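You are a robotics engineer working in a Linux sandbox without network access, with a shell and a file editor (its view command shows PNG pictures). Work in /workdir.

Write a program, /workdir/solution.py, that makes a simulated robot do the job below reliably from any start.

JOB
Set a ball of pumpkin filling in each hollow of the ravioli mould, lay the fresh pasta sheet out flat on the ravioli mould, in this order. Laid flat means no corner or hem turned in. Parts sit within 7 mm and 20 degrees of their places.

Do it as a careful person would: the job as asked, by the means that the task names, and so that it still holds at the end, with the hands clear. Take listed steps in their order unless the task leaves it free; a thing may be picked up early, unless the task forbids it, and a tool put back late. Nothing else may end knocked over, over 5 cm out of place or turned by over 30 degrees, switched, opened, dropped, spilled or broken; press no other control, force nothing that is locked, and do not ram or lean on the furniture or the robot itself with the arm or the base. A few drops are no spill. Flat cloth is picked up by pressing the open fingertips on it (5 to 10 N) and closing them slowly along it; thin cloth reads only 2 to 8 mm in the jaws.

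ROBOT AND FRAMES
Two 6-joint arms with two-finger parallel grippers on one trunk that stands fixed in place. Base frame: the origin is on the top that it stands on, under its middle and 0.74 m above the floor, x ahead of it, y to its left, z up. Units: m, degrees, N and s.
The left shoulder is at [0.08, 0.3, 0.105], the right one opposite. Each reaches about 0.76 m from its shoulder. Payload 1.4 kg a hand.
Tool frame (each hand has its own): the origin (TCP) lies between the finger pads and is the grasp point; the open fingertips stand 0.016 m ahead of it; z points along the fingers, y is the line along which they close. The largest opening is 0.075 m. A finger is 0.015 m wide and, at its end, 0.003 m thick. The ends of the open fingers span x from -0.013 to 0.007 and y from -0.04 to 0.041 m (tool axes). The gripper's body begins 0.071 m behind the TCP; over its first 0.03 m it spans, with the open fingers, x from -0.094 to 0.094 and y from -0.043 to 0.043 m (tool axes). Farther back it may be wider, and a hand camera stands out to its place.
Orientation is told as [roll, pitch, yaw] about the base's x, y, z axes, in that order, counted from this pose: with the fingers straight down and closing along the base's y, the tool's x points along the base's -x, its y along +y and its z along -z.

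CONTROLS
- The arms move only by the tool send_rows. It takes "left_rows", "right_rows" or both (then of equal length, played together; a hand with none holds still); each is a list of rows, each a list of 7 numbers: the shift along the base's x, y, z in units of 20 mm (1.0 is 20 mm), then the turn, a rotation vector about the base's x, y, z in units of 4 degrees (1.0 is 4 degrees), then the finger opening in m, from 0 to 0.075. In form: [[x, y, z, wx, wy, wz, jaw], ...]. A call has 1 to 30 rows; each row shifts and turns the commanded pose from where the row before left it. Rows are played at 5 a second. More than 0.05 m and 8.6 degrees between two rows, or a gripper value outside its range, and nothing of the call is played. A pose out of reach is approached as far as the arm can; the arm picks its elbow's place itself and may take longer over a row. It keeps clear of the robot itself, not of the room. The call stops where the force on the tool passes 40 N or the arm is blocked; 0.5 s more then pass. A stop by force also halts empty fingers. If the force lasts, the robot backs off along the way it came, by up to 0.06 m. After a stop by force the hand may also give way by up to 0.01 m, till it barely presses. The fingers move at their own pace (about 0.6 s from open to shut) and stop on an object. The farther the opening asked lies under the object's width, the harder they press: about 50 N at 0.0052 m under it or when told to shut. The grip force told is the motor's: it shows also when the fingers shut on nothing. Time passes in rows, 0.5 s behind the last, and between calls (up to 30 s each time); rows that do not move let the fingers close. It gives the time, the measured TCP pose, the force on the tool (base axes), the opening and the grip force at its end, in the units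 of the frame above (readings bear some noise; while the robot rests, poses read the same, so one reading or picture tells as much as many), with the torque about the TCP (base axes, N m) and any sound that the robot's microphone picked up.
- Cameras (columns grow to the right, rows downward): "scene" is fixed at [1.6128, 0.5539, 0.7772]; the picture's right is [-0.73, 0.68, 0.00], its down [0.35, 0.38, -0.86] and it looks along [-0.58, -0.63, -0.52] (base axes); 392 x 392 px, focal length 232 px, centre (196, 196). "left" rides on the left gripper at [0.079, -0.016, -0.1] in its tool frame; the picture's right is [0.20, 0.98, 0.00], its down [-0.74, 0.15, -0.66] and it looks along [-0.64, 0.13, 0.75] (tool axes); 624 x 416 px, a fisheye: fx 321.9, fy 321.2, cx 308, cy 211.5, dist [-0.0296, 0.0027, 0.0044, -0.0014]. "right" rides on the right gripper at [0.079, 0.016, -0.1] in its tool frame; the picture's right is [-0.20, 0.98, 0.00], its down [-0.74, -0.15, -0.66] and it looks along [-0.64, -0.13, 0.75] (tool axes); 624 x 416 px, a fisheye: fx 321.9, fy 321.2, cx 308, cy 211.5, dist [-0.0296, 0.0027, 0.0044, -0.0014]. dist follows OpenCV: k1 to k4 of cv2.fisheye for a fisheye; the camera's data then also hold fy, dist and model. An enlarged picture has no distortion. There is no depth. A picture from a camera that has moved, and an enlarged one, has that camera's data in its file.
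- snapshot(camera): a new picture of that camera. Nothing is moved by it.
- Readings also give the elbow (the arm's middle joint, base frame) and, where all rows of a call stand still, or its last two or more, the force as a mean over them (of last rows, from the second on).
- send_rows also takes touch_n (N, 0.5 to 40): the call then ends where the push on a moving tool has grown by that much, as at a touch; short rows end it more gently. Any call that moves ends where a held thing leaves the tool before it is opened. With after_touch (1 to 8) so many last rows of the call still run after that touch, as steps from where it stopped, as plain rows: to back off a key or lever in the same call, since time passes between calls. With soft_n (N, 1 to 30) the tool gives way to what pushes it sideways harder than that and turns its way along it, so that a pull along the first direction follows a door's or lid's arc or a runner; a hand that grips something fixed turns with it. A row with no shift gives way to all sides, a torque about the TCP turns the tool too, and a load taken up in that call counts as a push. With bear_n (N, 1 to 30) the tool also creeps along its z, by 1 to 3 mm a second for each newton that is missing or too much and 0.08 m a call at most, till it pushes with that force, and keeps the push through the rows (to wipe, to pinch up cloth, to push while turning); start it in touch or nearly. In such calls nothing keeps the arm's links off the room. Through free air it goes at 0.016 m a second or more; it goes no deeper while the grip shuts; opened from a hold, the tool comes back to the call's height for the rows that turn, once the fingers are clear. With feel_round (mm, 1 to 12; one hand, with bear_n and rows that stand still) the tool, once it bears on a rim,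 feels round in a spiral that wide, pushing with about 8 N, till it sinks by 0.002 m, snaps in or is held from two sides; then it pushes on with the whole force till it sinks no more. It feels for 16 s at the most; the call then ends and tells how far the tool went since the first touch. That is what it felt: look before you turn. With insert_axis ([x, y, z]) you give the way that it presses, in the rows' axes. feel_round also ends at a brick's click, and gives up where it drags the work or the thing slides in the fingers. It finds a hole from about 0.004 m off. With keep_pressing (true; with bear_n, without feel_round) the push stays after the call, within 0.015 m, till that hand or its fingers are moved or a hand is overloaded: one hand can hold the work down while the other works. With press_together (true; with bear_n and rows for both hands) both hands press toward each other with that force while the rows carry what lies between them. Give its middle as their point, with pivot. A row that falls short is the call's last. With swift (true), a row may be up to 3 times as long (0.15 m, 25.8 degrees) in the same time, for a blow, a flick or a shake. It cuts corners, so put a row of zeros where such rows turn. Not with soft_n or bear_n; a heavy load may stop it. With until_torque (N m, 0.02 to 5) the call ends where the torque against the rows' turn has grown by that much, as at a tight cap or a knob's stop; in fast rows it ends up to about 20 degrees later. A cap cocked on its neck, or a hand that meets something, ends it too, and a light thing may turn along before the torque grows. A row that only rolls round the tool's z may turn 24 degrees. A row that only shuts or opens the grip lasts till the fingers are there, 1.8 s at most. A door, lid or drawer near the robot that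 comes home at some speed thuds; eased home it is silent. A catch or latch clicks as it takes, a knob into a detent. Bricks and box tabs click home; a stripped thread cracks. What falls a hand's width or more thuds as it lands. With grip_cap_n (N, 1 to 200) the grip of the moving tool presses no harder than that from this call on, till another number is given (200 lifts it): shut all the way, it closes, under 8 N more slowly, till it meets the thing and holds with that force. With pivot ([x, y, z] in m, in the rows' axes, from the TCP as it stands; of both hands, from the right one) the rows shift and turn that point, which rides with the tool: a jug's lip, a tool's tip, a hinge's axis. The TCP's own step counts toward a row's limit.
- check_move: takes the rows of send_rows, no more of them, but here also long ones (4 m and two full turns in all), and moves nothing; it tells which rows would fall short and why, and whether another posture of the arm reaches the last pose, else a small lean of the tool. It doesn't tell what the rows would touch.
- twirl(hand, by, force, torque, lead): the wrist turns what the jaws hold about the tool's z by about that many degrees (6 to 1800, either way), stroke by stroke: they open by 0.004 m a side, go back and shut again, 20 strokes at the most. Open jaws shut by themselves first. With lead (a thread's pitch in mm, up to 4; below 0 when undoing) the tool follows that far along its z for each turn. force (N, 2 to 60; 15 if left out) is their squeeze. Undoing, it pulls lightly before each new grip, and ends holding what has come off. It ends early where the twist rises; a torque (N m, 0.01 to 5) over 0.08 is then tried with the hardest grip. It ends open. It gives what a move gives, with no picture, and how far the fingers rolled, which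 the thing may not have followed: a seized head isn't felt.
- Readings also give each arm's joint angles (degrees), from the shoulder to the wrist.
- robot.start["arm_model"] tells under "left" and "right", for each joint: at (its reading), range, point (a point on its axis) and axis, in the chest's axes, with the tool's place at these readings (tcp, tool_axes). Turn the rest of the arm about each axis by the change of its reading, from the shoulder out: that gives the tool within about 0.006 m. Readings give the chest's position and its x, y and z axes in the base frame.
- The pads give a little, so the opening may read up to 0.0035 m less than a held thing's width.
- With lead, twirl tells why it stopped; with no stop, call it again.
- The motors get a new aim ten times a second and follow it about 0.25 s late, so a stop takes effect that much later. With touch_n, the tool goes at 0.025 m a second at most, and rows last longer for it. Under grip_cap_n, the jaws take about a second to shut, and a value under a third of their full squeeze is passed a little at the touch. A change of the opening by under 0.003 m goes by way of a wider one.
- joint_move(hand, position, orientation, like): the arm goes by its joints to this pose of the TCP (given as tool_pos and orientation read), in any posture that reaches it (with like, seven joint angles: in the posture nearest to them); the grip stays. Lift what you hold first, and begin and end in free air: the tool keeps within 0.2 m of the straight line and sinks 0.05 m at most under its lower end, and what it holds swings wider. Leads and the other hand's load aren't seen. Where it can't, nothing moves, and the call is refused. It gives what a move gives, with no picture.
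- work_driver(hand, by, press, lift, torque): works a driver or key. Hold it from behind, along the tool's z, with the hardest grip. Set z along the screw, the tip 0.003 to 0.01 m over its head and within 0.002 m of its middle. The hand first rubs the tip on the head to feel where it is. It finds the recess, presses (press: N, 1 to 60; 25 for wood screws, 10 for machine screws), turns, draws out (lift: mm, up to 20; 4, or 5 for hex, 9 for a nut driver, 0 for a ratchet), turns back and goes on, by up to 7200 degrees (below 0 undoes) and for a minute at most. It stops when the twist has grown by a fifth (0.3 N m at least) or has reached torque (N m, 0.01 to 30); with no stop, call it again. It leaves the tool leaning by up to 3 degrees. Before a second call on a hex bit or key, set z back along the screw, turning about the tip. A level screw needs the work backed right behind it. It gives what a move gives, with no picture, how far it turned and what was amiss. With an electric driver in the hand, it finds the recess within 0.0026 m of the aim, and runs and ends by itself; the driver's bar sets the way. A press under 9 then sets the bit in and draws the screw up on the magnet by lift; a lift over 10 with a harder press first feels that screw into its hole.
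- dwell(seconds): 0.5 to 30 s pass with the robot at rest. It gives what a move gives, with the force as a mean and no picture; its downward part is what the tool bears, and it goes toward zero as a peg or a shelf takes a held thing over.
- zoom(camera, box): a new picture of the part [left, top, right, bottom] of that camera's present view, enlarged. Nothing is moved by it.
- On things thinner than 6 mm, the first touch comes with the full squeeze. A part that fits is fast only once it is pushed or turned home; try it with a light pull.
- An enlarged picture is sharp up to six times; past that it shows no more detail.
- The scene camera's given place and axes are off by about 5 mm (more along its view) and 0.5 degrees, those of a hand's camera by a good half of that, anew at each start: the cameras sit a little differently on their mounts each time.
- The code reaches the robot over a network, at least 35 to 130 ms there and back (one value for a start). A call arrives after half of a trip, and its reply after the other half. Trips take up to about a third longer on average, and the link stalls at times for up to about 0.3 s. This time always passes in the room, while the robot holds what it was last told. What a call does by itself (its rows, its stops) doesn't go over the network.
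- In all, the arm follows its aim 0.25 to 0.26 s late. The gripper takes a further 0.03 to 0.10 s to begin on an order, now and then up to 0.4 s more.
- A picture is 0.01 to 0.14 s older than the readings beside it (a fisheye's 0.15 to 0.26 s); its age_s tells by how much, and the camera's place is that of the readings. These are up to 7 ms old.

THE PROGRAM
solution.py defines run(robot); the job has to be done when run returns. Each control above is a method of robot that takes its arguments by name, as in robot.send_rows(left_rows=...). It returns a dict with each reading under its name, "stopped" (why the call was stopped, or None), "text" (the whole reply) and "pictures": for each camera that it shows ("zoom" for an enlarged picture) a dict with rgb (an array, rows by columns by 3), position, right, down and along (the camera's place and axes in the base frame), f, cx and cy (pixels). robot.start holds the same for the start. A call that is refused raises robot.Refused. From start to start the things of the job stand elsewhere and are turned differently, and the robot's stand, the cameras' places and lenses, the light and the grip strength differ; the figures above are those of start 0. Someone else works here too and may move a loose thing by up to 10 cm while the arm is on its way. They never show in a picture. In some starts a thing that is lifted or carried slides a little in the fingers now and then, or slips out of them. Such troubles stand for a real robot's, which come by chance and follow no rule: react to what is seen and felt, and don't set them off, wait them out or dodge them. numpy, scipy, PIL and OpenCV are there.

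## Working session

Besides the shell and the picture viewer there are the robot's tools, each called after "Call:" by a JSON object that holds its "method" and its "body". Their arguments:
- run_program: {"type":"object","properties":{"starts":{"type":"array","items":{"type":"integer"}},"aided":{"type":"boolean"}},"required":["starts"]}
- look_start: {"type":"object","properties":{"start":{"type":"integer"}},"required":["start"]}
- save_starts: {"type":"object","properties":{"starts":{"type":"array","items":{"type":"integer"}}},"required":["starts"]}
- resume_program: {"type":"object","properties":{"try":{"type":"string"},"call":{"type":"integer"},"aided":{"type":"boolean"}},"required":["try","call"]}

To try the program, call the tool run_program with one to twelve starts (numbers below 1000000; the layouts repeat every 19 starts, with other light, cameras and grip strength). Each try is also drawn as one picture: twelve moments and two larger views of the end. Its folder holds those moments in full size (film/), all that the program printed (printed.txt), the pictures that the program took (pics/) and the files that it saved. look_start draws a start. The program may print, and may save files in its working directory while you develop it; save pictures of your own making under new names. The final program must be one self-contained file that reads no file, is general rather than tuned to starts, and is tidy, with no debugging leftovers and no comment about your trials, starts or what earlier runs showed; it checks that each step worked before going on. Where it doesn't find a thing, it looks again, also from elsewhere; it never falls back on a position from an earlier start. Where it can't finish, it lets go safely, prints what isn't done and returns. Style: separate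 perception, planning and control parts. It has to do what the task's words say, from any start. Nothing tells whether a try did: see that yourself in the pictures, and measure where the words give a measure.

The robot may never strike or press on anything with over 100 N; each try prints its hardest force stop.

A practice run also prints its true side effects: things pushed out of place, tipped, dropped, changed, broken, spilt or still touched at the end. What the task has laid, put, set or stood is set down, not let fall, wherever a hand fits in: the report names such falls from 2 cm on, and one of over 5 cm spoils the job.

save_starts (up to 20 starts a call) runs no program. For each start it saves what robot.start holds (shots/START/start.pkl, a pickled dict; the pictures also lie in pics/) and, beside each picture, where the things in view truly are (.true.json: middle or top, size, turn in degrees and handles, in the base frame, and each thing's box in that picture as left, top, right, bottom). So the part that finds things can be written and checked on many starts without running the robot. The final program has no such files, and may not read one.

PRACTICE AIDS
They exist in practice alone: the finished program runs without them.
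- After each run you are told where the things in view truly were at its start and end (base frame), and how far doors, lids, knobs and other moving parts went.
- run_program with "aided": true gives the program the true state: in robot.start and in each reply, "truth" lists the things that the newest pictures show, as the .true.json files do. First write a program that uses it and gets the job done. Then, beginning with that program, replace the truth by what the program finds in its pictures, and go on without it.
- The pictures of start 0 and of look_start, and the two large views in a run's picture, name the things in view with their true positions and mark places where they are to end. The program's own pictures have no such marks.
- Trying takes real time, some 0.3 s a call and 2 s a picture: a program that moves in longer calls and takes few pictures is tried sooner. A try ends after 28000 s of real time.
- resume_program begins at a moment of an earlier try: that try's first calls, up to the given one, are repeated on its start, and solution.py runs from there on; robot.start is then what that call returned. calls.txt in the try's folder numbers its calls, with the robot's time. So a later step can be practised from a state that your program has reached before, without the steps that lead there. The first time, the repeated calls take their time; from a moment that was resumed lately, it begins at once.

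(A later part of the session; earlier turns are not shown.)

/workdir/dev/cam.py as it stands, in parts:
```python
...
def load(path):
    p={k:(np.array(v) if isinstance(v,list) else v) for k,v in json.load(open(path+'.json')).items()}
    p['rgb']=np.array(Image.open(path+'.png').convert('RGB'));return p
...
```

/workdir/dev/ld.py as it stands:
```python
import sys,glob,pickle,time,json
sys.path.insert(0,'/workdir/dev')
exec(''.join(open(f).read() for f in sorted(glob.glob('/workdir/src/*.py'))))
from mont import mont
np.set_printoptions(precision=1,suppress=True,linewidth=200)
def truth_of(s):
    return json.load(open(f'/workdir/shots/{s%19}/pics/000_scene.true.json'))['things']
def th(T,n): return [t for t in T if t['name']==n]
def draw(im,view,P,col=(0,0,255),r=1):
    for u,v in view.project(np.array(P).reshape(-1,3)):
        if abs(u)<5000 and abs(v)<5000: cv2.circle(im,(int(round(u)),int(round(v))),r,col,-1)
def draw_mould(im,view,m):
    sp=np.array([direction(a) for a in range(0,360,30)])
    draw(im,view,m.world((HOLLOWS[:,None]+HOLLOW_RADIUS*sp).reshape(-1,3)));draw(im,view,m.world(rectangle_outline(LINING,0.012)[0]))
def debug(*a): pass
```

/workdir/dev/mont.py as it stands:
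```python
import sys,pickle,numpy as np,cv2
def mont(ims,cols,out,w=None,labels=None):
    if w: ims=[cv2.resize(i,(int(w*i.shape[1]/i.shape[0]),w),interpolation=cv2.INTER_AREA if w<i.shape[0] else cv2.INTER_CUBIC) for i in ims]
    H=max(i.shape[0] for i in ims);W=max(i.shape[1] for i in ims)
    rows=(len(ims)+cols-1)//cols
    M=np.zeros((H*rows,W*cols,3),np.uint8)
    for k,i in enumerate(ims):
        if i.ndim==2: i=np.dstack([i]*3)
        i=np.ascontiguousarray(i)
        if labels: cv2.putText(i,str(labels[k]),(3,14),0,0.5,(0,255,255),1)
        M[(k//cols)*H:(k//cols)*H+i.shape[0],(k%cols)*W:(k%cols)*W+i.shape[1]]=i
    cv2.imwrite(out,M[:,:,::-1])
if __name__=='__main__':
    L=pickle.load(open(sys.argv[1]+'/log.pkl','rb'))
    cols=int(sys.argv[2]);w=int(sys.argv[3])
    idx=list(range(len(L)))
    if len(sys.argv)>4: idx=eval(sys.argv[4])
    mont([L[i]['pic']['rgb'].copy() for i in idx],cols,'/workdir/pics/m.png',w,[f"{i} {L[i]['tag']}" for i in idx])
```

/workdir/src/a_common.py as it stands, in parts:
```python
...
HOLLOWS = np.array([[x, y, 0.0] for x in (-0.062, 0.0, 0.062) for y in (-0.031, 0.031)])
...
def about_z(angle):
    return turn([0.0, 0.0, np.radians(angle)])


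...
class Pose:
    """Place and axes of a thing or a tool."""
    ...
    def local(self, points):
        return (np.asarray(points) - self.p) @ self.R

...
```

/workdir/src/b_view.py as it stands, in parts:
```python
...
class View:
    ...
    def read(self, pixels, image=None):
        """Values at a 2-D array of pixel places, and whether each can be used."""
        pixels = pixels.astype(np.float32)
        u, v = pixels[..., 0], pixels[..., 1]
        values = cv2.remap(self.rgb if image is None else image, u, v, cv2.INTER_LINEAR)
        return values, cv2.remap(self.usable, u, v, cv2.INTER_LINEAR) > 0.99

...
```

```bash
cd /workdir && cut -c1-210 runs/009_start13/printed.txt | head -40; cat > /tmp/t3.py <<'EOF'
exec(open('/workdir/dev/ld.py').read())
for s in (1,13):
    L=pickle.load(open(f'runs/009_start{s}/log.pkl','rb'))
    M=th(truth_of(s),'ravioli mould')[0];m=Pose(np.array(M['centre']),about_z(M['yaw']))
    last={}
    for l in L:
        for b in th(l['truth'],'pumpkin filling ball'):
            d=m.local(b['centre'])-HOLLOWS;k=np.linalg.norm(d[:,:2],axis=1).argmin()
            if np.linalg.norm(d[k,:2])<0.02 and b['centre'][2]<0.025: last[int(k)]=(np.round(d[k,:2]*1000,1).tolist(),b['tilt'])
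    print(s,len(L),last)
L=pickle.load(open(f'runs/009_start1/log.pkl','rb'))
n=len(L);idx=[i for i in range(n) if L[i]['cam']=='left'][-16:]
idx=idx[:9]
mont([L[i]['pic']['rgb'].copy() for i in idx],3,'pics/m.png',300,[L[i]['tag'] for i in idx])
EOF
python3 /tmp/t3.py
```

```text
[17 20s] put 1 err [  3.2   0.8 -22.4] held [-1.  0. 12.]
[20 22s] put 1 err [ 0.7  0.7 -0.6] held [-1.  0. 12.]
[32 39s] put 3 err [ -0.8  -2.6 -22.7] held [-1.  0. 12.]
[35 41s] put 3 err [-0.3  0.1  0.4] held [-1. -0. 12.]
[43 51s] ! ['left hand out of reach, approached as far as the arm can: row 2 (row 2: the arm would meet the other arm; short by 0.006 m and 0.0 degrees)'] [0.1184, -0.1466, 0.0437]
[44 55s] ! ['stopped in row 3 (left hand): the held thing left the tool; the commanded pose is now the measured one'] [0.1187, -0.1434, 0.0488]
[58 74s] put 5 err [  1.3  -0.1 -21.6] held [-1.  0. 12.]
[63 78s] put 5 err [-1.   1.5 -0.7] held [-1.  0. 12.]
[66 81s] put 5 err [0.2 1.  0.5] held [-1. -0. 12.]
[81 101s] put 0 err [  1.   -1.  -21.5] held [-1. -0. 12.]
[84 104s] put 0 err [ 0.4 -0.2 -1. ] held [-1. -0. 12.]
[89 110s] ! ['left hand out of reach, approached as far as the arm can: row 2 (row 2: the arm would meet the other arm; short by 0.008 m and 0.0 degrees)'] [0.1195, -0.1496, 0.0628]
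[90 112s] ! ['left hand out of reach, approached as far as the arm can: row 2 (row 2: the arm would meet the other arm; short by 0.007 m and 0.0 degrees)'] [0.1185, -0.1475, 0.0532]
[92 113s] ! ['left hand out of reach, approached as far as the arm can: row 1 (row 1: the arm would meet the other arm; short by 0.009 m and 0.0 degrees)'] [0.1185, -0.1474, 0.0532]
[96 120s] ! ['left hand out of reach, approached as far as the arm can: row 1 (row 1: the arm would meet the other arm; short by 0.021 m and 3.0 degrees)'] [0.1288, -0.1498, 0.076]
[98 121s] ! ['left hand out of reach, approached as far as the arm can: row 1 (row 1: the arm would meet the other arm; short by 0.032 m and 7.0 degrees)'] [0.1288, -0.1499, 0.0762]
[100 122s] ! ['left hand out of reach, approached as far as the arm can: row 1 (row 1: the arm would meet the other arm; short by 0.032 m and 7.0 degrees)'] [0.1288, -0.15, 0.0762]
[102 124s] ! ['left hand out of reach, approached as far as the arm can: row 1 (row 1: the arm would meet the other arm; short by 0.033 m and 6.0 degrees)'] [0.1289, -0.15, 0.0762]
[104 124s] ! ['left hand out of reach, approached as far as the arm can: row 1 (row 1: the arm would meet the other arm; short by 0.032 m and 7.0 degrees)'] [0.1289, -0.15, 0.0762]
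[106 126s] ! ['left hand out of reach, approached as far as the arm can: row 1 (row 1: the arm would meet the other arm; short by 0.032 m and 7.0 degrees)'] [0.1289, -0.15, 0.0762]
[108 127s] ! ['left hand out of reach, approached as far as the arm can: row 1 (row 1: the arm would meet the other arm; short by 0.032 m and 7.0 degrees)'] [0.1289, -0.1501, 0.0762]
[109 128s] ! ['left hand out of reach, approached as far as the arm can: row 1 (row 1: the arm would meet the other arm; short by 0.01 m and 2.0 degrees)'] [0.1289, -0.1501, 0.0762]
[111 128s] ! ['left hand out of reach, approached as far as the arm can: row 1 (row 1: the arm would meet the other arm; short by 0.01 m and 1.0 degrees)'] [0.129, -0.1497, 0.0754]
[112 130s] ! ['left hand out of reach, approached as far as the arm can: row 2 (row 2: the arm would meet the other arm; short by 0.01 m and 1.0 degrees)'] [0.1253, -0.1482, 0.0634]
[114 130s] ! ['left hand out of reach, approached as far as the arm can: row 1 (row 1: the arm would meet the other arm; short by 0.016 m and 1.0 degrees)'] [0.1253, -0.1482, 0.0633]
[115 131s] ! ['left hand out of reach, approached as far as the arm can: row 1 (row 1: the arm would meet the other arm; short by 0.01 m and 1.0 degrees)'] [0.1253, -0.1482, 0.0633]
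[117 132s] ! ['left hand out of reach, approached as far as the arm can: row 1 (row 1: the arm would meet the other arm; short by 0.016 m and 1.0 degrees)'] [0.1253, -0.1481, 0.0633]
[118 133s] ! ['left hand out of reach, approached as far as the arm can: row 1 (row 1: the arm would meet the other arm; short by 0.009 m and 1.0 degrees)'] [0.1252, -0.1481, 0.0634]
[120 134s] ! ['left hand out of reach, approached as far as the arm can: row 1 (row 1: the arm would meet the other arm; short by 0.017 m and 1.0 degrees)'] [0.1252, -0.1481, 0.0634]
[121 135s] ! ['left hand out of reach, approached as far as the arm can: row 1 (row 1: the arm would meet the other arm; short by 0.009 m and 1.0 degrees)'] [0.1252, -0.1481, 0.0634]
[123 136s] ! ['left hand out of reach, approached as far as the arm can: row 1 (row 1: the arm would meet the other arm; short by 0.017 m and 1.0 degrees)'] [0.1252, -0.1481, 0.0634]
[124 137s] ! ['left hand out of reach, approached as far as the arm can: row 1 (row 1: the arm would meet the other arm; short by 0.01 m and 1.0 degrees)'] [0.1252, -0.1481, 0.0635]
[126 138s] ! ['left hand out of reach, approached as far as the arm can: row 1 (row 1: the arm would meet the other arm; short by 0.017 m and 1.0 degrees)'] [0.1252, -0.1481, 0.0635]
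[127 139s] ! ['left hand out of reach, approached as far as the arm can: row 1 (row 1: the arm would meet the other arm; short by 0.01 m and 1.0 degrees)'] [0.1252, -0.1481, 0.0635]
[129 140s] ! ['left hand out of reach, approached as far as the arm can: row 1 (row 1: the arm would meet the other arm; short by 0.025 m and 4.0 degrees)'] [0.1251, -0.1496, 0.0763]
[131 142s] ! ['left hand out of reach, approached as far as the arm can: row 1 (row 1: the arm would meet the other arm; short by 0.03 m and 5.0 degrees)'] [0.1262, -0.1503, 0.0766]
[133 143s] ! ['left hand out of reach, approached as far as the arm can: row 1 (row 1: the arm would meet the other arm; short by 0.032 m and 6.0 degrees)'] [0.1261, -0.1506, 0.0767]
[135 144s] ! ['left hand out of reach, approached as far as the arm can: row 1 (row 1: the arm would meet the other arm; short by 0.031 m and 6.0 degrees)'] [0.1261, -0.1506, 0.0767]
[137 145s] ! ['left hand out of reach, approached as far as the arm can: row 1 (row 1: the arm would meet the other arm; short by 0.031 m and 6.0 degrees)'] [0.1261, -0.1507, 0.0767]
[139 146s] ! ['left hand out of reach, approached as far as the arm can: row 1 (row 1: the arm would meet the other arm; short by 0.032 m and 6.0 degrees)'] [0.1261, -0.1507, 0.0767]
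1 54 {0: ([-2.5, -0.7], 0), 2: ([-2.5, 1.7], 0), 4: ([-2.1, 0.1], 0), 1: ([-2.2, 2.5], 0), 3: ([-1.0, 3.0], 0), 5: ([0.4, 1.6], 0)}
13 86 {1: ([0.0, -2.7], 0), 3: ([2.0, -3.1], 0), 5: ([-0.3, -2.5], 0), 0: ([0.9, -3.2], 0), 2: ([2.1, -2.9], 0)}
```

View /workdir/pics/m.png

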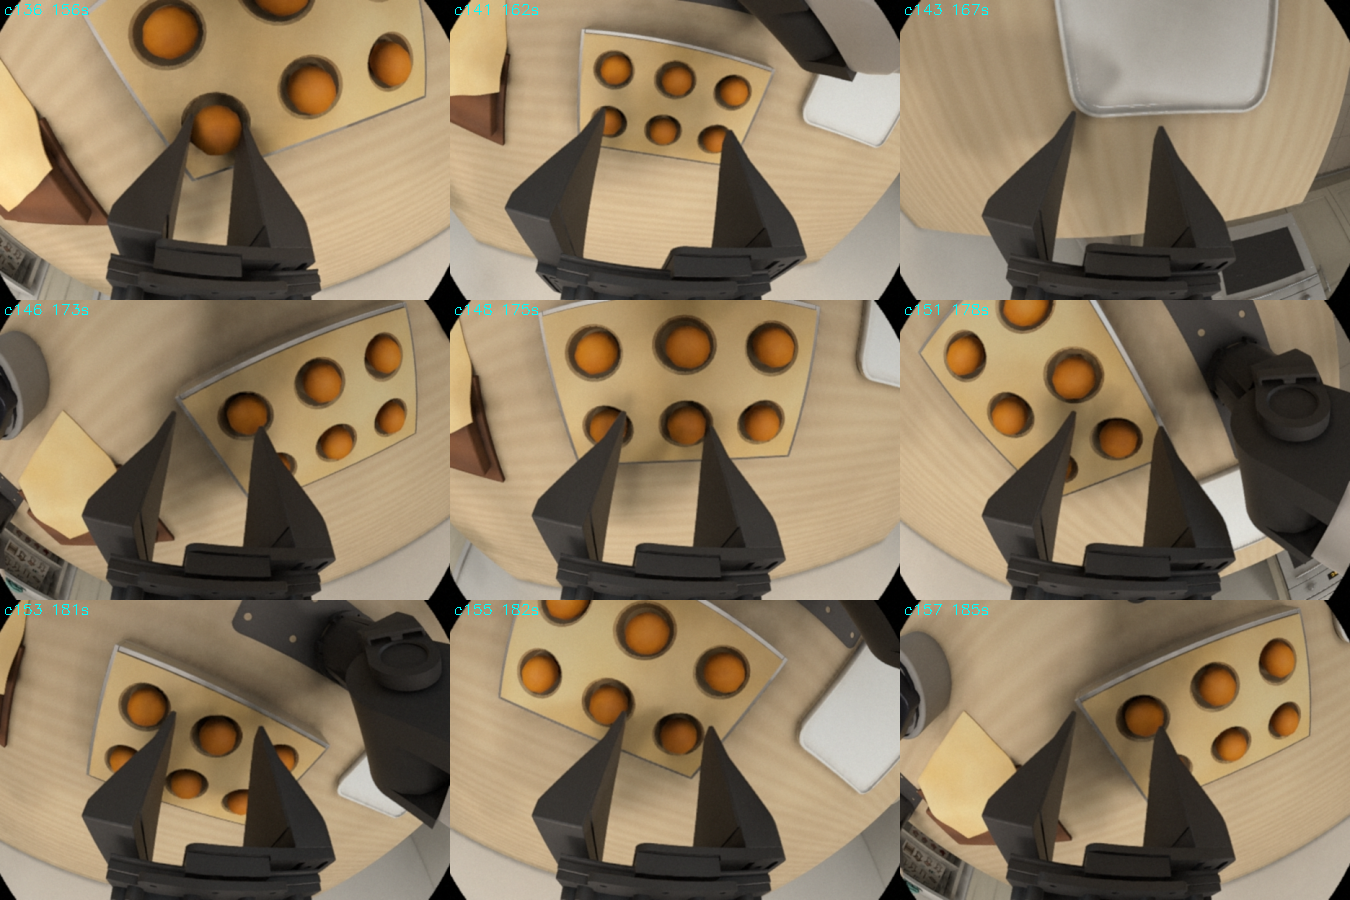

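```bash
cd /workdir && ls && wc -l src/*.py dev/*.py && cat dev/build.sh && cat dev/tail.py && cat dev/ld.py
```

```text
dev
pics
runs
shots
solution.py
src
start0
  101 src/a_common.py
  134 src/b_view.py
   78 src/c_ball.py
  134 src/d_mould.py
  120 src/m_plan.py
   86 src/p_arm.py
  106 src/q_search.py
  146 src/r_fill.py
    6 src/z_run.py
   26 dev/cam.py
   19 dev/e1.py
   33 dev/e2.py
   28 dev/e3.py
   23 dev/e4.py
   40 dev/kin.py
   15 dev/ld.py
  128 dev/lib0.py
   18 dev/mont.py
   33 dev/tail.py
 1274 total
#!/bin/bash
cd /workdir; cat src/*.py $1 dev/tail.py > solution.py; python3 -c "import ast;ast.parse(open('solution.py').read())"; date

# ---- development only
import pickle as _pk, traceback as _tb
np.set_printoptions(precision=1,suppress=True,linewidth=200)
_T=[0,0]
def debug(*a): print(f'[{_T[0]} {_T[1]:.0f}s]',*a)
class _Proxy:
    def __init__(s,robot):
        s.r=robot;s.Refused=robot.Refused;s.start=dict(robot.start);s.log=[];s.last=s.start;s.truth=None
        if 'arm_model' not in s.start: s.start['arm_model']=_ARM
        if 'left_tool_pos' not in s.start:
            s.start.update(robot.dwell(seconds=0.5));s.last=s.start
        if 'scene' not in s.start.get('pictures',{}): s.start['pictures']=robot.snapshot(camera='scene')['pictures']
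    def __getattr__(s,name):
        def call(**kw):
            r=getattr(s.r,name)(**kw);_T[0]+=1
            if 'time_s' in r:
                s.last=r;_T[1]=r['time_s']
                extra=[l for l in r['text'].split('\n') if not l.startswith(('left_','right_','time_s','chest','left joints','right joints'))]
                if extra: debug('!',[e[:150] for e in extra],r['left_tool_pos'])
            for k,p in r.get('pictures',{}).items():
                side=kw['camera'] if kw['camera']!='scene' else 'left'
                s.truth=r.get('truth')
                s.log.append(dict(tag=f"c{_T[0]} {_T[1]:.0f}s",cam=kw['camera'],pic=p,p=np.array(s.last[side+'_tool_pos']),R=attitude(*s.last[side+'_orientation']),w=s.last[side+'_gripper_width'],truth=r.get('truth')))
            return r
        return call
_run=globals().get('experiment') or run
def run(robot):
    p=_Proxy(robot)
    try: _run(p)
    finally:
        _pk.dump(p.log,open('log.pkl','wb'))
_ARM={'left': {'at': [0.23, 24.85, 0.0, 72.66, 82.2, 89.78, 0.48], 'range': [[-148.0, 173.0], [-88.0, 118.0], [0.0, 0.0], [2.0, 175.0], [-88.0, 88.0], [2.0, 178.0], [-118.0, 118.0]], 'point': [[0.06, 0.3, -0.0409], [0.08, 0.2999, 0.0], [0.08, 0.2999, 0.0], [0.1909, 0.2994, 0.2396], [0.4417, 0.2984, 0.2671], [0.4815, 0.2983, 0.1933], [0.4422, 0.2983, 0.1578]], 'axis': [[0.0, 0.0, -1.0], [0.004, 1.0, 0.0], [0.0, 0.0, 0.0], [0.004, 1.0, 0.0], [0.004, 1.0, 0.0], [1.0, -0.004, 0.0051], [-0.005, 0.0038, 1.0]], 'slides': [False, False, False, False, False, False, False], 'tcp': [0.3989, 0.2976, 0.0265], 'tool_axes': [[-1.0, -0.0043, -0.005], [-0.0043, 1.0, -0.0038], [0.005, -0.0038, -1.0]]}, 'right': {'at': [0.26, 24.9, 0.0, 72.73, 81.94, 89.71, 0.53], 'range': [[-148.0, 173.0], [-88.0, 118.0], [0.0, 0.0], [2.0, 175.0], [-88.0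, 88.0], [2.0, 178.0], [-118.0, 118.0]], 'point': [[0.06, -0.3, -0.0409], [0.08, -0.2999, 0.0], [0.08, -0.2999, 0.0], [0.1911, -0.2994, 0.2395], [0.4419, -0.2982, 0.2664], [0.482, -0.2981, 0.1927], [0.4427, -0.2981, 0.1571]], 'axis': [[0.0, 0.0, 1.0], [-0.0046, 1.0, 0.0], [0.0, 0.0, 0.0], [-0.0046, 1.0, 0.0], [-0.0046, 1.0, 0.0], [-1.0, -0.0046, -0.0074], [0.0074, 0.0051, -1.0]], 'slides': [False, False, False, False, False, False, False], 'tcp': [0.3997, -0.2972, 0.0258], 'tool_axes': [[-1.0, 0.0047, -0.0074], [0.0047, 1.0, 0.0051], [0.0074, 0.0051, -1.0]]}}
import sys,glob,pickle,time,json
sys.path.insert(0,'/workdir/dev')
exec(''.join(open(f).read() for f in sorted(glob.glob('/workdir/src/*.py'))))
from mont import mont
np.set_printoptions(precision=1,suppress=True,linewidth=200)
def truth_of(s):
    return json.load(open(f'/workdir/shots/{s%19}/pics/000_scene.true.json'))['things']
def th(T,n): return [t for t in T if t['name']==n]
def draw(im,view,P,col=(0,0,255),r=1):
    for u,v in view.project(np.array(P).reshape(-1,3)):
        if abs(u)<5000 and abs(v)<5000: cv2.circle(im,(int(round(u)),int(round(v))),r,col,-1)
def draw_mould(im,view,m):
    sp=np.array([direction(a) for a in range(0,360,30)])
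    draw(im,view,m.world((HOLLOWS[:,None]+HOLLOW_RADIUS*sp).reshape(-1,3)));draw(im,view,m.world(rectangle_outline(LINING,0.012)[0]))
def debug(*a): pass
```

```bash
cd /workdir && cat src/a_common.py src/b_view.py src/c_ball.py
```

```text
"""Fill a ravioli mould with balls of filling and cover it with the pasta sheet.

Perception finds the things in pictures, planning turns them into hand poses,
control moves the hands and checks each step. Lengths are in metres and angles
in degrees, unless a name or a comment says otherwise.
"""
import copy
from dataclasses import dataclass

import cv2
import numpy as np
from scipy import ndimage
from scipy.optimize import least_squares
from scipy.spatial.transform import Rotation

# ------------------------------------------------------------------ sizes

BALL_RADIUS = 0.0147
BALL_HEIGHT = 0.018          # of its middle, on the platter
SEAT_HEIGHT = 0.021          # of its middle, in a hollow
MOULD_TOP = 0.026
LINING = np.array([0.096, 0.066])          # half sizes of the dough in the mould
HOLLOW_RADIUS = 0.021
HOLLOWS = np.array([[x, y, 0.0] for x in (-0.062, 0.0, 0.062) for y in (-0.031, 0.031)])
BLOCK_TOP = 0.028            # the raised block of the pasta board
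BLOCK = np.array([0.105, 0.047])
SHEET = np.array([0.095, 0.065])
FINGER_REACH = 0.016         # fingertips ahead of the TCP
FINGERTIP = np.array([0.0058, 0.0016, FINGER_REACH])    # its corner that the camera sees, jaws shut
FULL_OPENING = 0.075

UP = np.array([0.0, 0.0, 1.0])
FINGERS_DOWN = np.diag([-1.0, 1.0, -1.0])


# --------------------------------------------------------------- geometry

def turn(vector):
    """Rotation matrix of a rotation vector in radians."""
    return cv2.Rodrigues(np.asarray(vector, float))[0]


def turn_of(rotation):
    """Rotation vector, in radians, of a rotation matrix."""
    return Rotation.from_matrix(rotation).as_rotvec()


def about_z(angle):
    return turn([0.0, 0.0, np.radians(angle)])


def attitude(roll, pitch, yaw):
    """Tool axes for an orientation as the robot tells it."""
    return Rotation.from_euler('xyz', [roll, pitch, yaw], degrees=True).as_matrix() @ FINGERS_DOWN


def heading(vector):
    return float(np.degrees(np.arctan2(vector[1], vector[0])))


def direction(angle):
    return about_z(angle)[:, 0]


def wrap(angle, period=360.0):
    return (angle + period / 2) % period - period / 2


def at_height(point, z):
    return np.array([point[0], point[1], z])


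def flat_distance(a, b):
    return float(np.hypot(a[0] - b[0], a[1] - b[1]))


def unit(vectors):
    return vectors / np.linalg.norm(vectors, axis=-1, keepdims=True)


@dataclass
class Pose:
    """Place and axes of a thing or a tool."""
    p: np.ndarray
    R: np.ndarray

    @property
    def yaw(self):
        return heading(self.R[:, 0])

    def world(self, points):
        return np.asarray(points) @ self.R.T + self.p

    def local(self, points):
        return (np.asarray(points) - self.p) @ self.R

    def nudged(self, step):
        """Shifted by step[:3] and turned by step[3:] (radians) about its own origin."""
        return Pose(self.p + step[:3], turn(step[3:]) @ self.R)


# ============================================================= PERCEPTION

class View:
    """A picture with the camera that took it."""

    def __init__(self, picture):
        self.rgb = cv2.GaussianBlur(picture['rgb'].astype(np.float32), (0, 0), 0.6)
        axes = np.array([picture['right'], picture['down'], picture['along']], float).T
        self.camera = Pose(np.array(picture['position'], float), Rotation.from_matrix(axes).as_matrix())
        self.focal = np.array([picture['f'], picture.get('fy', picture['f'])], float)
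        self.centre = np.array([picture['cx'], picture['cy']], float) - 0.5
        self.fisheye = picture['dist'] if picture.get('model') == 'fisheye' else None
        self.usable = np.ones(self.rgb.shape[:2], np.float32)

    def _bend(self, angle):
        k, square = self.fisheye, angle * angle
        return 1 + square * (k[0] + square * (k[1] + square * (k[2] + square * k[3])))

    def project(self, points):
        c = self.camera.local(points)
        if self.fisheye is None:
            scale = 1 / np.maximum(c[..., 2], 1e-6)
        else:
            radius = np.hypot(c[..., 0], c[..., 1]) + 1e-12
            angle = np.minimum(np.arctan2(radius, c[..., 2]), 1.4)
            scale = angle * self._bend(angle) / radius
        return self.centre + self.focal * c[..., :2] * scale[..., None]

    def rays(self, pixels):
        xy = (np.asarray(pixels, float) - self.centre) / self.focal
        if self.fisheye is None:
            z = np.ones(xy.shape[:-1])
        else:
            bent = np.linalg.norm(xy, axis=-1) + 1e-12
            angle = bent
            for _ in range(4):
                angle = bent / self._bend(angle)
            z = bent / np.tan(angle)
        return unit(np.concatenate([xy, z[..., None]], -1)) @ self.camera.R.T

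    def on_level(self, pixels, z):
        rays = self.rays(pixels)
        reach = (z - self.camera.p[2]) / np.minimum(rays[..., 2], -1e-3)
        return self.camera.p + rays * reach[..., None]

    def read(self, pixels, image=None):
        """Values at a 2-D array of pixel places, and whether each can be used."""
        pixels = pixels.astype(np.float32)
        u, v = pixels[..., 0], pixels[..., 1]
        values = cv2.remap(self.rgb if image is None else image, u, v, cv2.INTER_LINEAR)
        return values, cv2.remap(self.usable, u, v, cv2.INTER_LINEAR) > 0.99

    def from_above(self, centre, half, z, cell):
        """The level z round a centre as a map: its points, colours and where it is seen."""
        steps = np.arange(-half, half + cell / 2, cell)
        x, y = np.meshgrid(centre[0] + steps, centre[1] + steps)
        points = np.dstack([x, y, np.full_like(x, z)])
        return (points, *self.read(self.project(points)))

    def turned(self, rotation, about):
        """The same picture with the camera swung about a point."""
        view = copy.copy(self)
        view.camera = Pose(about + rotation @ (self.camera.p - about), rotation @ self.camera.R)
        return view


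def hand_view(picture, tool, opening, mount):
    """A hand camera's view, its mount corrected and the fingers masked."""
    view = View(picture)
    view.camera.p = view.camera.p + tool.R @ mount
    rows, columns = np.indices(view.usable.shape)
    view.usable[np.hypot(columns - view.centre[0], rows - view.centre[1]) > 335] = 0
    sections = ((0.0175, 0.007, 0.005), (-0.02, 0.013, 0.013), (-0.058, 0.021, 0.027))
    for side in (-1, 1):
        finger = [[x, side * (opening / 2 + y), z] for z, width, thickness in sections
                  for x in (-width, width) for y in (-0.001, thickness)]
        outline = cv2.convexHull(np.round(view.project(tool.world(finger))).astype(np.int32))
        cv2.fillConvexPoly(view.usable, outline, 0)
    view.usable[int(view.project(tool.world([0.02, 0.0, -0.056]))[1]):] = 0
    return view


def fingertip_pixel(view, expected):
    """The topmost point of the dark finger near a pixel, or None where its background is dark too."""
    u, v = np.round(expected).astype(int)
    fine = 4
    window = cv2.resize(view.rgb[v - 22:v + 26, u - 26:u + 27].max(-1), None, fx=fine, fy=fine,
                        interpolation=cv2.INTER_CUBIC)
    dark = np.percentile(window, 3)
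    labels, _ = ndimage.label(window < (dark + np.median(window[:16 * fine])) / 2)
    sizes = np.bincount(labels[-1], minlength=2)
    rows, columns = np.nonzero(labels == 1 + sizes[1:].argmax())
    if len(rows) == 0 or rows.min() < 5 * fine:
        return None
    top = rows.min()
    tip = rows < top + 3 * fine
    behind = window[top - 5 * fine:top - 3 * fine, int(columns[tip].mean())].min()
    if behind < 2 * dark or not 13 < tip.sum() / fine ** 2 < 23:
        return None
    return np.array([u - 26 + (columns[tip].mean() + 0.5) / fine - 0.5, v - 22 + top / fine - 0.5])


def mount_error(picture, tool, opening):
    """How far a hand camera is from its given place (tool axes), told by the open fingertips."""
    view = View(picture)
    tips = tool.world([(FINGERTIP + [0, opening / 2, 0]) * [1, side, 1] for side in (-1, 1)])
    seen = [fingertip_pixel(view, pixel) for pixel in view.project(tips)]
    if any(pixel is None for pixel in seen):
        return None
    fit = least_squares(lambda shift: (view.project(tips - tool.R @ shift) - seen).ravel(),
                        np.zeros(3), x_scale=0.001)
    return fit.x if np.abs(fit.fun).max() < 1.2 and np.linalg.norm(fit.x) < 0.02 else None


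def find_edges(view, pixels, normals, reach, weights=None):
    """Slide each pixel along its normal to the strongest edge within reach.

    With weights, an edge is a rise of that mix of red, green and blue; without, any change.
    Gives the new pixels and each edge's strength relative to the brightness round it.
    """
    steps = np.arange(-reach - 1, reach + 1.25, 0.5)
    colours, seen = view.read(pixels[:, None] + steps[None, :, None] * normals[:, None])
    change = colours[:, 3:] - colours[:, :-3]
    slope = np.linalg.norm(change, axis=-1) if weights is None else change @ np.float32(weights)
    slope = np.where(seen[:, 3:] & seen[:, :-3], slope, np.nan)
    peak = 1 + np.nan_to_num(slope[:, 1:-1], nan=-1e6).argmax(1)
    before, top, after = (slope[np.arange(len(peak)), peak + k] for k in (-1, 0, 1))
    good = (top >= before) & (top >= after) & (seen.mean(1) > 0.6)
    fraction = np.nan_to_num(0.5 * (after - before) / (2 * top - before - after + 1e-6))
    offset = steps[peak] + 0.75 + 0.5 * np.clip(fraction, -1, 1)
    strength = np.where(good, top / (colours[..., 0].max(1) + 20), 0)
    return pixels + offset[:, None] * normals, strength


# ------------------------------------------------------------------ balls

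def filling_mask(view):
    red, green, blue = np.moveaxis(cv2.GaussianBlur(view.rgb, (0, 0), 0.8), -1, 0)
    orange = (blue < 0.56 * green) & (blue < 0.36 * red) & (green < 0.74 * red) & (red > 45)
    return ndimage.binary_opening(ndimage.binary_fill_holes(orange))


def ring_pixels(view, axis, angle, count=48):
    """Pixels on a cone round a line of sight, with their outward normals."""
    first = unit(np.cross(axis, view.camera.R[:, 0]))
    around = np.linspace(0, 2 * np.pi, count, endpoint=False)[:, None]
    spokes = np.cos(around) * first + np.sin(around) * np.cross(axis, first)
    pixels = view.project(view.camera.p + axis + np.tan(angle) * spokes)
    return pixels, unit(pixels - view.project(view.camera.p + axis))


def fit_cone(rays, axis, angle, pixel):
    """The axis and half angle of the cone on which most rays lie, and which do."""
    def misses(x):
        return (np.arccos(np.clip(rays @ unit(turn(x[:3]) @ axis), -1, 1)) - x[3]) / pixel

    fit = least_squares(lambda x: np.r_[misses(x), x[:3] @ axis / pixel], np.r_[0, 0, 0, angle],
                        loss='cauchy', f_scale=0.8, x_scale=pixel)
    return turn(fit.x[:3]) @ axis, fit.x[3], np.abs(misses(fit.x)) < 1.3


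@dataclass
class Ball:
    p: np.ndarray          # its middle, placed along the line of sight by its apparent size
    sight: np.ndarray      # that line's direction
    whole: float           # the share of its outline that was seen

    def on_level(self, z):
        return self.p + self.sight * (z - self.p[2]) / min(self.sight[2], -1e-3)


def find_balls(view):
    """Every round orange thing in a view, taken to be a ball."""
    labels, count = ndimage.label(filling_mask(view))
    pixel = 1 / view.focal[0]
    balls = []
    for index, box in enumerate(ndimage.find_objects(labels), 1):
        blob = np.pad(labels[box] == index, 1)
        if blob.sum() < 20:
            continue
        depth = ndimage.distance_transform_edt(blob)
        smallest = max(2.5, 0.55 * depth.max())
        while True:
            row, column = np.unravel_index(depth.argmax(), depth.shape)
            radius = depth[row, column]
            if radius < smallest:
                break
            rows, columns = np.indices(depth.shape)
            depth[np.hypot(rows - row, columns - column) < 1.6 * radius] = 0
            axis = view.rays([box[1].start + column - 1, box[0].start + row - 1])
            ball = fit_ball(view, axis, (radius + 0.5) * pixel)
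            if ball is not None and all(ball.sight @ other.sight < np.cos(radius * pixel) for other in balls):
                balls.append(ball)
    return balls


def fit_ball(view, axis, angle):
    pixel = 1 / view.focal[0]
    for reach in (max(3.0, 0.3 * angle / pixel), max(2.0, 0.12 * angle / pixel), 2.0):
        pixels, normals = ring_pixels(view, axis, angle)
        found, strength = find_edges(view, pixels, normals, round(reach))
        good = strength > 0.06
        if good.sum() < 12:
            return None
        axis, angle, inside = fit_cone(view.rays(found[good]), axis, angle, pixel)
        if not 2 * pixel < angle < 0.4:
            return None
    if inside.sum() < 14:
        return None
    return Ball(view.camera.p + axis * BALL_RADIUS / np.sin(angle), axis, inside.sum() / len(pixels))
```

```bash
cd /workdir && cat src/d_mould.py src/m_plan.py
```

```text
# ------------------------------------------------------------------ mould

def ring_mean(values, seen, inner, outer, cell):
    """Mean of the seen values in a ring round each cell of a map, and the share that is seen."""
    steps = np.arange(-int(outer / cell), int(outer / cell) + 1) * cell
    distance = np.hypot(*np.meshgrid(steps, steps))
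    kernel = ((distance >= inner) & (distance <= outer)).astype(np.float32)
    kernel /= kernel.sum()
    share = cv2.filter2D(seen.astype(np.float32), -1, kernel, borderType=cv2.BORDER_CONSTANT)
    total = cv2.filter2D(values * seen, -1, kernel, borderType=cv2.BORDER_CONSTANT)
    return total / np.maximum(share, 1e-3), share


def mould_guesses(view, centre, half, yaws, count):
    """Level poses at which a map shows six dark discs in a field of dough, best first."""
    cell = 0.003
    points, colours, seen = view.from_above(centre, half + 0.12, MOULD_TOP, cell)
    green, blue = colours[..., 1] + 10, colours[..., 2] + 10
    disc, disc_seen = ring_mean(green, seen, 0, 0.017, cell)
    ring, ring_seen = ring_mean(green, seen, 0.023, 0.029, cell)
    spread = np.sqrt(np.maximum(ring_mean(green ** 2, seen, 0.023, 0.029, cell)[0] - ring ** 2, 0))
    yellow = 1 - ring_mean(blue, seen, 0.023, 0.029, cell)[0] / (ring + 1)
    hollow = np.clip((ring - disc - 0.7 * spread) / (ring + 1), -0.05, 0.2) * np.clip(yellow / 0.08 - 1.5, 0, 1)
    hollow = np.where((disc_seen > 0.35) & (ring_seen > 0.35), hollow, 0.02).astype(np.float32)
    hollow = cv2.GaussianBlur(cv2.dilate(hollow, np.ones((3, 3))), (0, 0), 1.0)

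    def shifted(offset):
        move = np.float32([[1, 0, -offset[0] / cell], [0, 1, -offset[1] / cell]])
        return cv2.warpAffine(hollow, move, hollow.shape[::-1], borderValue=0.02)

    scores = np.array([sum(shifted(o) for o in HOLLOWS @ about_z(yaw).T) for yaw in yaws])
    best, best_yaw = scores.max(0), yaws[scores.argmax(0)]
    best[np.abs(points - centre)[..., :2].max(-1) > half] = 0
    guesses = []
    for _ in range(count):
        at = np.unravel_index(best.argmax(), best.shape)
        if best[at] < 0.3:
            break
        guesses.append(Pose(points[at], about_z(best_yaw[at])))
        best[np.linalg.norm(points - points[at], axis=-1) < 0.025] = 0
    return guesses


def rectangle_outline(half, spacing):
    """Points along a rectangle's sides, with their outward normals."""
    points, normals = [], []
    for axis in (0, 1):
        along = np.arange(spacing / 2, half[1 - axis] - 0.004, spacing)
        for sign in (-1, 1):
            for place in np.r_[-along[::-1], along]:
                point, normal = np.zeros(3), np.zeros(3)
                point[axis], point[1 - axis], normal[axis] = sign * half[axis], place, sign
                points.append(point)
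                normals.append(normal)
    return np.array(points), np.array(normals)


def image_normals(view, points, normals):
    """Pixels of level outline points, and the outline's outward normals in the picture."""
    pixels = view.project(points)
    tangents = unit(view.project(points + 0.001 * np.cross(UP, normals)) - pixels)
    across = tangents[:, ::-1] * [1, -1]
    outward = view.project(points + 0.001 * normals) - pixels
    return pixels, across * np.sign((across * outward).sum(1))[:, None]


def fit_mould(view, pose, tilt_spread):
    """Refine a mould's pose on the edges of its hollows and lining; gives it and its support."""
    spokes = np.array([direction(angle) for angle in range(0, 360, 12)])
    border, border_normals = rectangle_outline(LINING, 0.006)
    model = np.vstack([(HOLLOWS[:, None] + HOLLOW_RADIUS * spokes).reshape(-1, 3), border])
    outward = np.vstack([np.tile(spokes, (len(HOLLOWS), 1)), border_normals])
    parts = np.r_[np.repeat(np.arange(6), len(spokes)), 8 + border_normals @ [1, 2, 0]].astype(int)
    rims = parts < 6
    scale = view.focal[0] / np.linalg.norm(pose.p - view.camera.p)
    for reach in (0.007, 0.005, 0.003, 0.002, 0.0015):
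        pixels, normals = image_normals(view, pose.world(model), outward @ pose.R.T)
        reach = max(2, round(reach * scale))
        found, strength = np.zeros_like(pixels), np.zeros(len(pixels))
        found[rims], strength[rims] = find_edges(view, pixels[rims], normals[rims], reach, (0.5, 0.5, 0))
        found[~rims], strength[~rims] = find_edges(view, pixels[~rims], normals[~rims], reach, (-0.6, -0.4, 1))
        good = strength > 0.03
        if good.sum() < 40:
            return pose, 0.0

        def misses(step, start=pose):
            moved = start.nudged(step)
            edges = ((view.project(moved.world(model[good])) - found[good]) * normals[good]).sum(1)
            level = np.r_[moved.R[:2, 2] / np.radians(tilt_spread), (moved.p[2] - MOULD_TOP) / (0.005 * tilt_spread)]
            return np.r_[edges, np.tile(level, 4) / 2]

        fit = least_squares(misses, np.zeros(6), loss='soft_l1', f_scale=0.6, x_scale=[0.001] * 3 + [0.01] * 3)
        pose = pose.nudged(fit.x)
    agrees = np.zeros(len(model), bool)
    agrees[good] = np.abs(fit.fun[:good.sum()]) < max(1.0, 0.0008 * scale)
    seen = view.read(pixels[None])[1][0]
    shares = [agrees[parts == part].sum() / (seen & (parts == part)).sum()
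              for part in np.unique(parts) if (seen & (parts == part)).sum() >= 10]
    if len(shares) < 4:
        return pose, 0.0
    return pose, float(np.mean(shares) - 0.12 * sum(share < 0.25 for share in shares) - 0.015 * (10 - len(shares)))


def find_mould(view, centre, half, yaw=None, tilt_spread=3.0):
    """The pose of the middle of the mould's top, within half of a centre and near a yaw if given."""
    yaws = np.arange(0, 180, 4) if yaw is None else yaw + np.arange(-9, 10, 3)
    guesses = mould_guesses(view, centre, half, yaws, 1 if half < 0.03 else 5)
    bare = copy.copy(view)
    bare.usable = view.usable * ~ndimage.binary_dilation(filling_mask(view), iterations=2)
    pose, support = max((fit_mould(bare, guess, tilt_spread) for guess in guesses),
                        key=lambda fit: fit[1], default=(None, 0))
    return pose if support > 0.55 else None


def levelling(mould):
    """The rotation that takes a camera's error of tilt out of what it sees."""
    axis = np.cross(mould.R[:, 2], UP)
    return turn(axis)


def seat_errors(view, mould):
    """For each hollow, how far its ball is from its middle: inf if it is empty, nan if not in sight."""
    seats = mould.world(HOLLOWS + [0, 0, SEAT_HEIGHT - MOULD_TOP])
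    tops = view.project(mould.world(HOLLOWS + [0, 0, 0.002]))
    filling = cv2.blur(filling_mask(view).astype(np.float32), (5, 5))
    covered, seen = (values[0] for values in view.read(tops[None], filling))
    errors = np.where(seen, np.inf, np.nan)
    for index in np.nonzero(seen & (covered > 0.5))[0]:
        towards = seats[index] - view.camera.p
        ball = fit_ball(view, unit(towards), BALL_RADIUS / np.linalg.norm(towards))
        errors[index] = np.nan if ball is None else np.linalg.norm(np.cross(ball.sight, towards))
    return errors


# =============================================================== PLANNING

class Kinematics:
    """What one arm can reach, from the robot's own model of it."""

    def __init__(self, model, chest):
        self.joints = [i for i, axis in enumerate(model['axis']) if np.linalg.norm(axis) > 0.5]
        self.zero = np.radians(model['at'])[self.joints]
        self.limits = np.radians(model['range'])[self.joints]
        self.points = np.array(model['point'])[self.joints] + chest
        self.axes = unit(np.array(model['axis'])[self.joints])
        self.tool = Pose(np.array(model['tcp']) + chest,
                         Rotation.from_matrix(np.array(model['tool_axes']).T).as_matrix())
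        self.base = at_height(self.points[0], 0.0)

    def azimuth(self, point):
        return heading(point - self.base)

    def radius(self, point):
        return flat_distance(point, self.base)

    def forward(self, angles):
        """The tool's pose, and each joint's place and axis."""
        link, points, axes = Pose(np.zeros(3), np.eye(3)), [], []
        for point, axis, angle in zip(self.points, self.axes, angles - self.zero):
            points.append(link.world(point))
            axes.append(link.R @ axis)
            rotation = turn(axis * angle)
            link = Pose(link.world(point - rotation @ point), link.R @ rotation)
        return Pose(link.world(self.tool.p), link.R @ self.tool.R), np.array(points), np.array(axes)

    def solve(self, pose, margin):
        """Joint angles for a tool pose that stay a margin inside their ranges, or None."""
        low, high = self.limits[:, 0] + np.radians(margin), self.limits[:, 1] - np.radians(margin)
        angles = np.radians([self.azimuth(pose.p - 0.15 * pose.R[:, 2]) * self.axes[0, 2], 15, 100, 50, 90, 0])
        jaws = self.forward(angles)[0].R.T @ pose.R[:, 1]
        angles[5] = np.arctan2(-jaws[0], jaws[1]) * np.sign(self.axes[5] @ self.tool.R[:, 2])
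        for _ in range(25):
            angles = np.clip(angles, low, high)
            tool, points, axes = self.forward(angles)
            error = np.r_[pose.p - tool.p, 0.15 * turn_of(pose.R @ tool.R.T)]
            if np.linalg.norm(error) < 3e-4:
                return angles
            jacobian = np.vstack([np.cross(axes, tool.p - points).T, 0.15 * axes.T])
            step = np.linalg.solve(jacobian.T @ jacobian + 1e-5 * np.eye(6), jacobian.T @ error)
            angles = angles + step * min(1, 0.4 / np.abs(step).max())
        return None

    def reaches(self, pose, margin=4):
        return self.solve(pose, margin) is not None

    def camera_yaw(self, point):
        """The hand's yaw at a point: camera towards the shoulder, or turned aside where that is too near."""
        aside = np.interp(self.radius(point), [0.11, 0.2], [75, 0])
        return self.azimuth(point) - aside * np.sign(self.azimuth(point))

    def least_lean(self, stations, most=45):
        """The smallest pitch at which the hand reaches each (point, yaw), or None."""
        for lean in range(0, most + 1, 2):
            for pitch in (-lean, lean):
                if all(self.reaches(Pose(point, attitude(0, pitch, yaw))) for point, yaw in stations):
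                    return pitch
        return None

    def leaned(self, pose, margin=3):
        """The pose, with the fingers leaned away from the shoulder as far as it takes to reach it."""
        axis = -direction(self.azimuth(pose.p) + 90)
        for lean in range(0, 70, 2):
            candidate = Pose(pose.p, turn(axis * np.radians(lean)) @ pose.R)
            if self.reaches(candidate, margin):
                return candidate
        return None

    def arc(self, start, goal, step, turn_step=7.0):
        """Poses from start to goal that swing round the shoulder."""
        def polar(pose):
            azimuth = self.azimuth(pose.p)
            relative = about_z(-azimuth) @ pose.R @ FINGERS_DOWN
            return np.r_[azimuth, self.radius(pose.p), pose.p[2],
                         Rotation.from_matrix(relative).as_euler('xyz', degrees=True)]

        def pose_of(x):
            return Pose(self.base + x[1] * direction(x[0]) + x[2] * UP, attitude(x[3], x[4], x[5] + x[0]))

        first, last = polar(start), polar(goal)
        rough = [pose_of(x) for x in np.linspace(first, last, 9)]
        count = 8 * max(steps_between(a, b, step, turn_step) for a, b in zip(rough, rough[1:]))
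        between = [pose_of(x) for x in np.linspace(first, last, int(count) + 2)[1:-1]]
        path = [start] + [self.leaned(pose, 2) or pose for pose in between] + [goal]
        return [pose for a, b in zip(path, path[1:]) for pose in straight(a, b, 1.3 * step, 1.2 * turn_step)]


def steps_between(start, goal, step, turn_step):
    return max(np.linalg.norm(goal.p - start.p) / step,
               np.degrees(np.linalg.norm(turn_of(goal.R @ start.R.T))) / turn_step)


def straight(start, goal, step, turn_step=6.0):
    """Evenly spaced poses on the straight way from start to goal."""
    count = max(1, int(np.ceil(steps_between(start, goal, step, turn_step))))
    change = np.r_[goal.p - start.p, turn_of(goal.R @ start.R.T)]
    return [start.nudged(change * i / count) for i in range(1, count + 1)]


def view_pose(kinematics, point, height=0.14, back=0.04):
    """A pose from which the hand's camera looks down on a point, or None."""
    yaw = kinematics.camera_yaw(point)
    place = at_height(point - back * direction(yaw), height)
    outward = direction(kinematics.azimuth(place))
    place += outward * (np.clip(kinematics.radius(place), 0.14, 0.5) - kinematics.radius(place))
    return kinematics.leaned(Pose(place, attitude(0, 0, yaw)))


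def ball_pitch(kinematics, ball, hollow):
    """One pitch for both taking and setting a ball, so that it stays upright; None if out of reach."""
    return kinematics.least_lean([(at_height(point, z) + 0.01 * direction(kinematics.azimuth(point)),
                                   kinematics.camera_yaw(point))
                                  for point in (ball, hollow) for z in (0.03, 0.08)])
```

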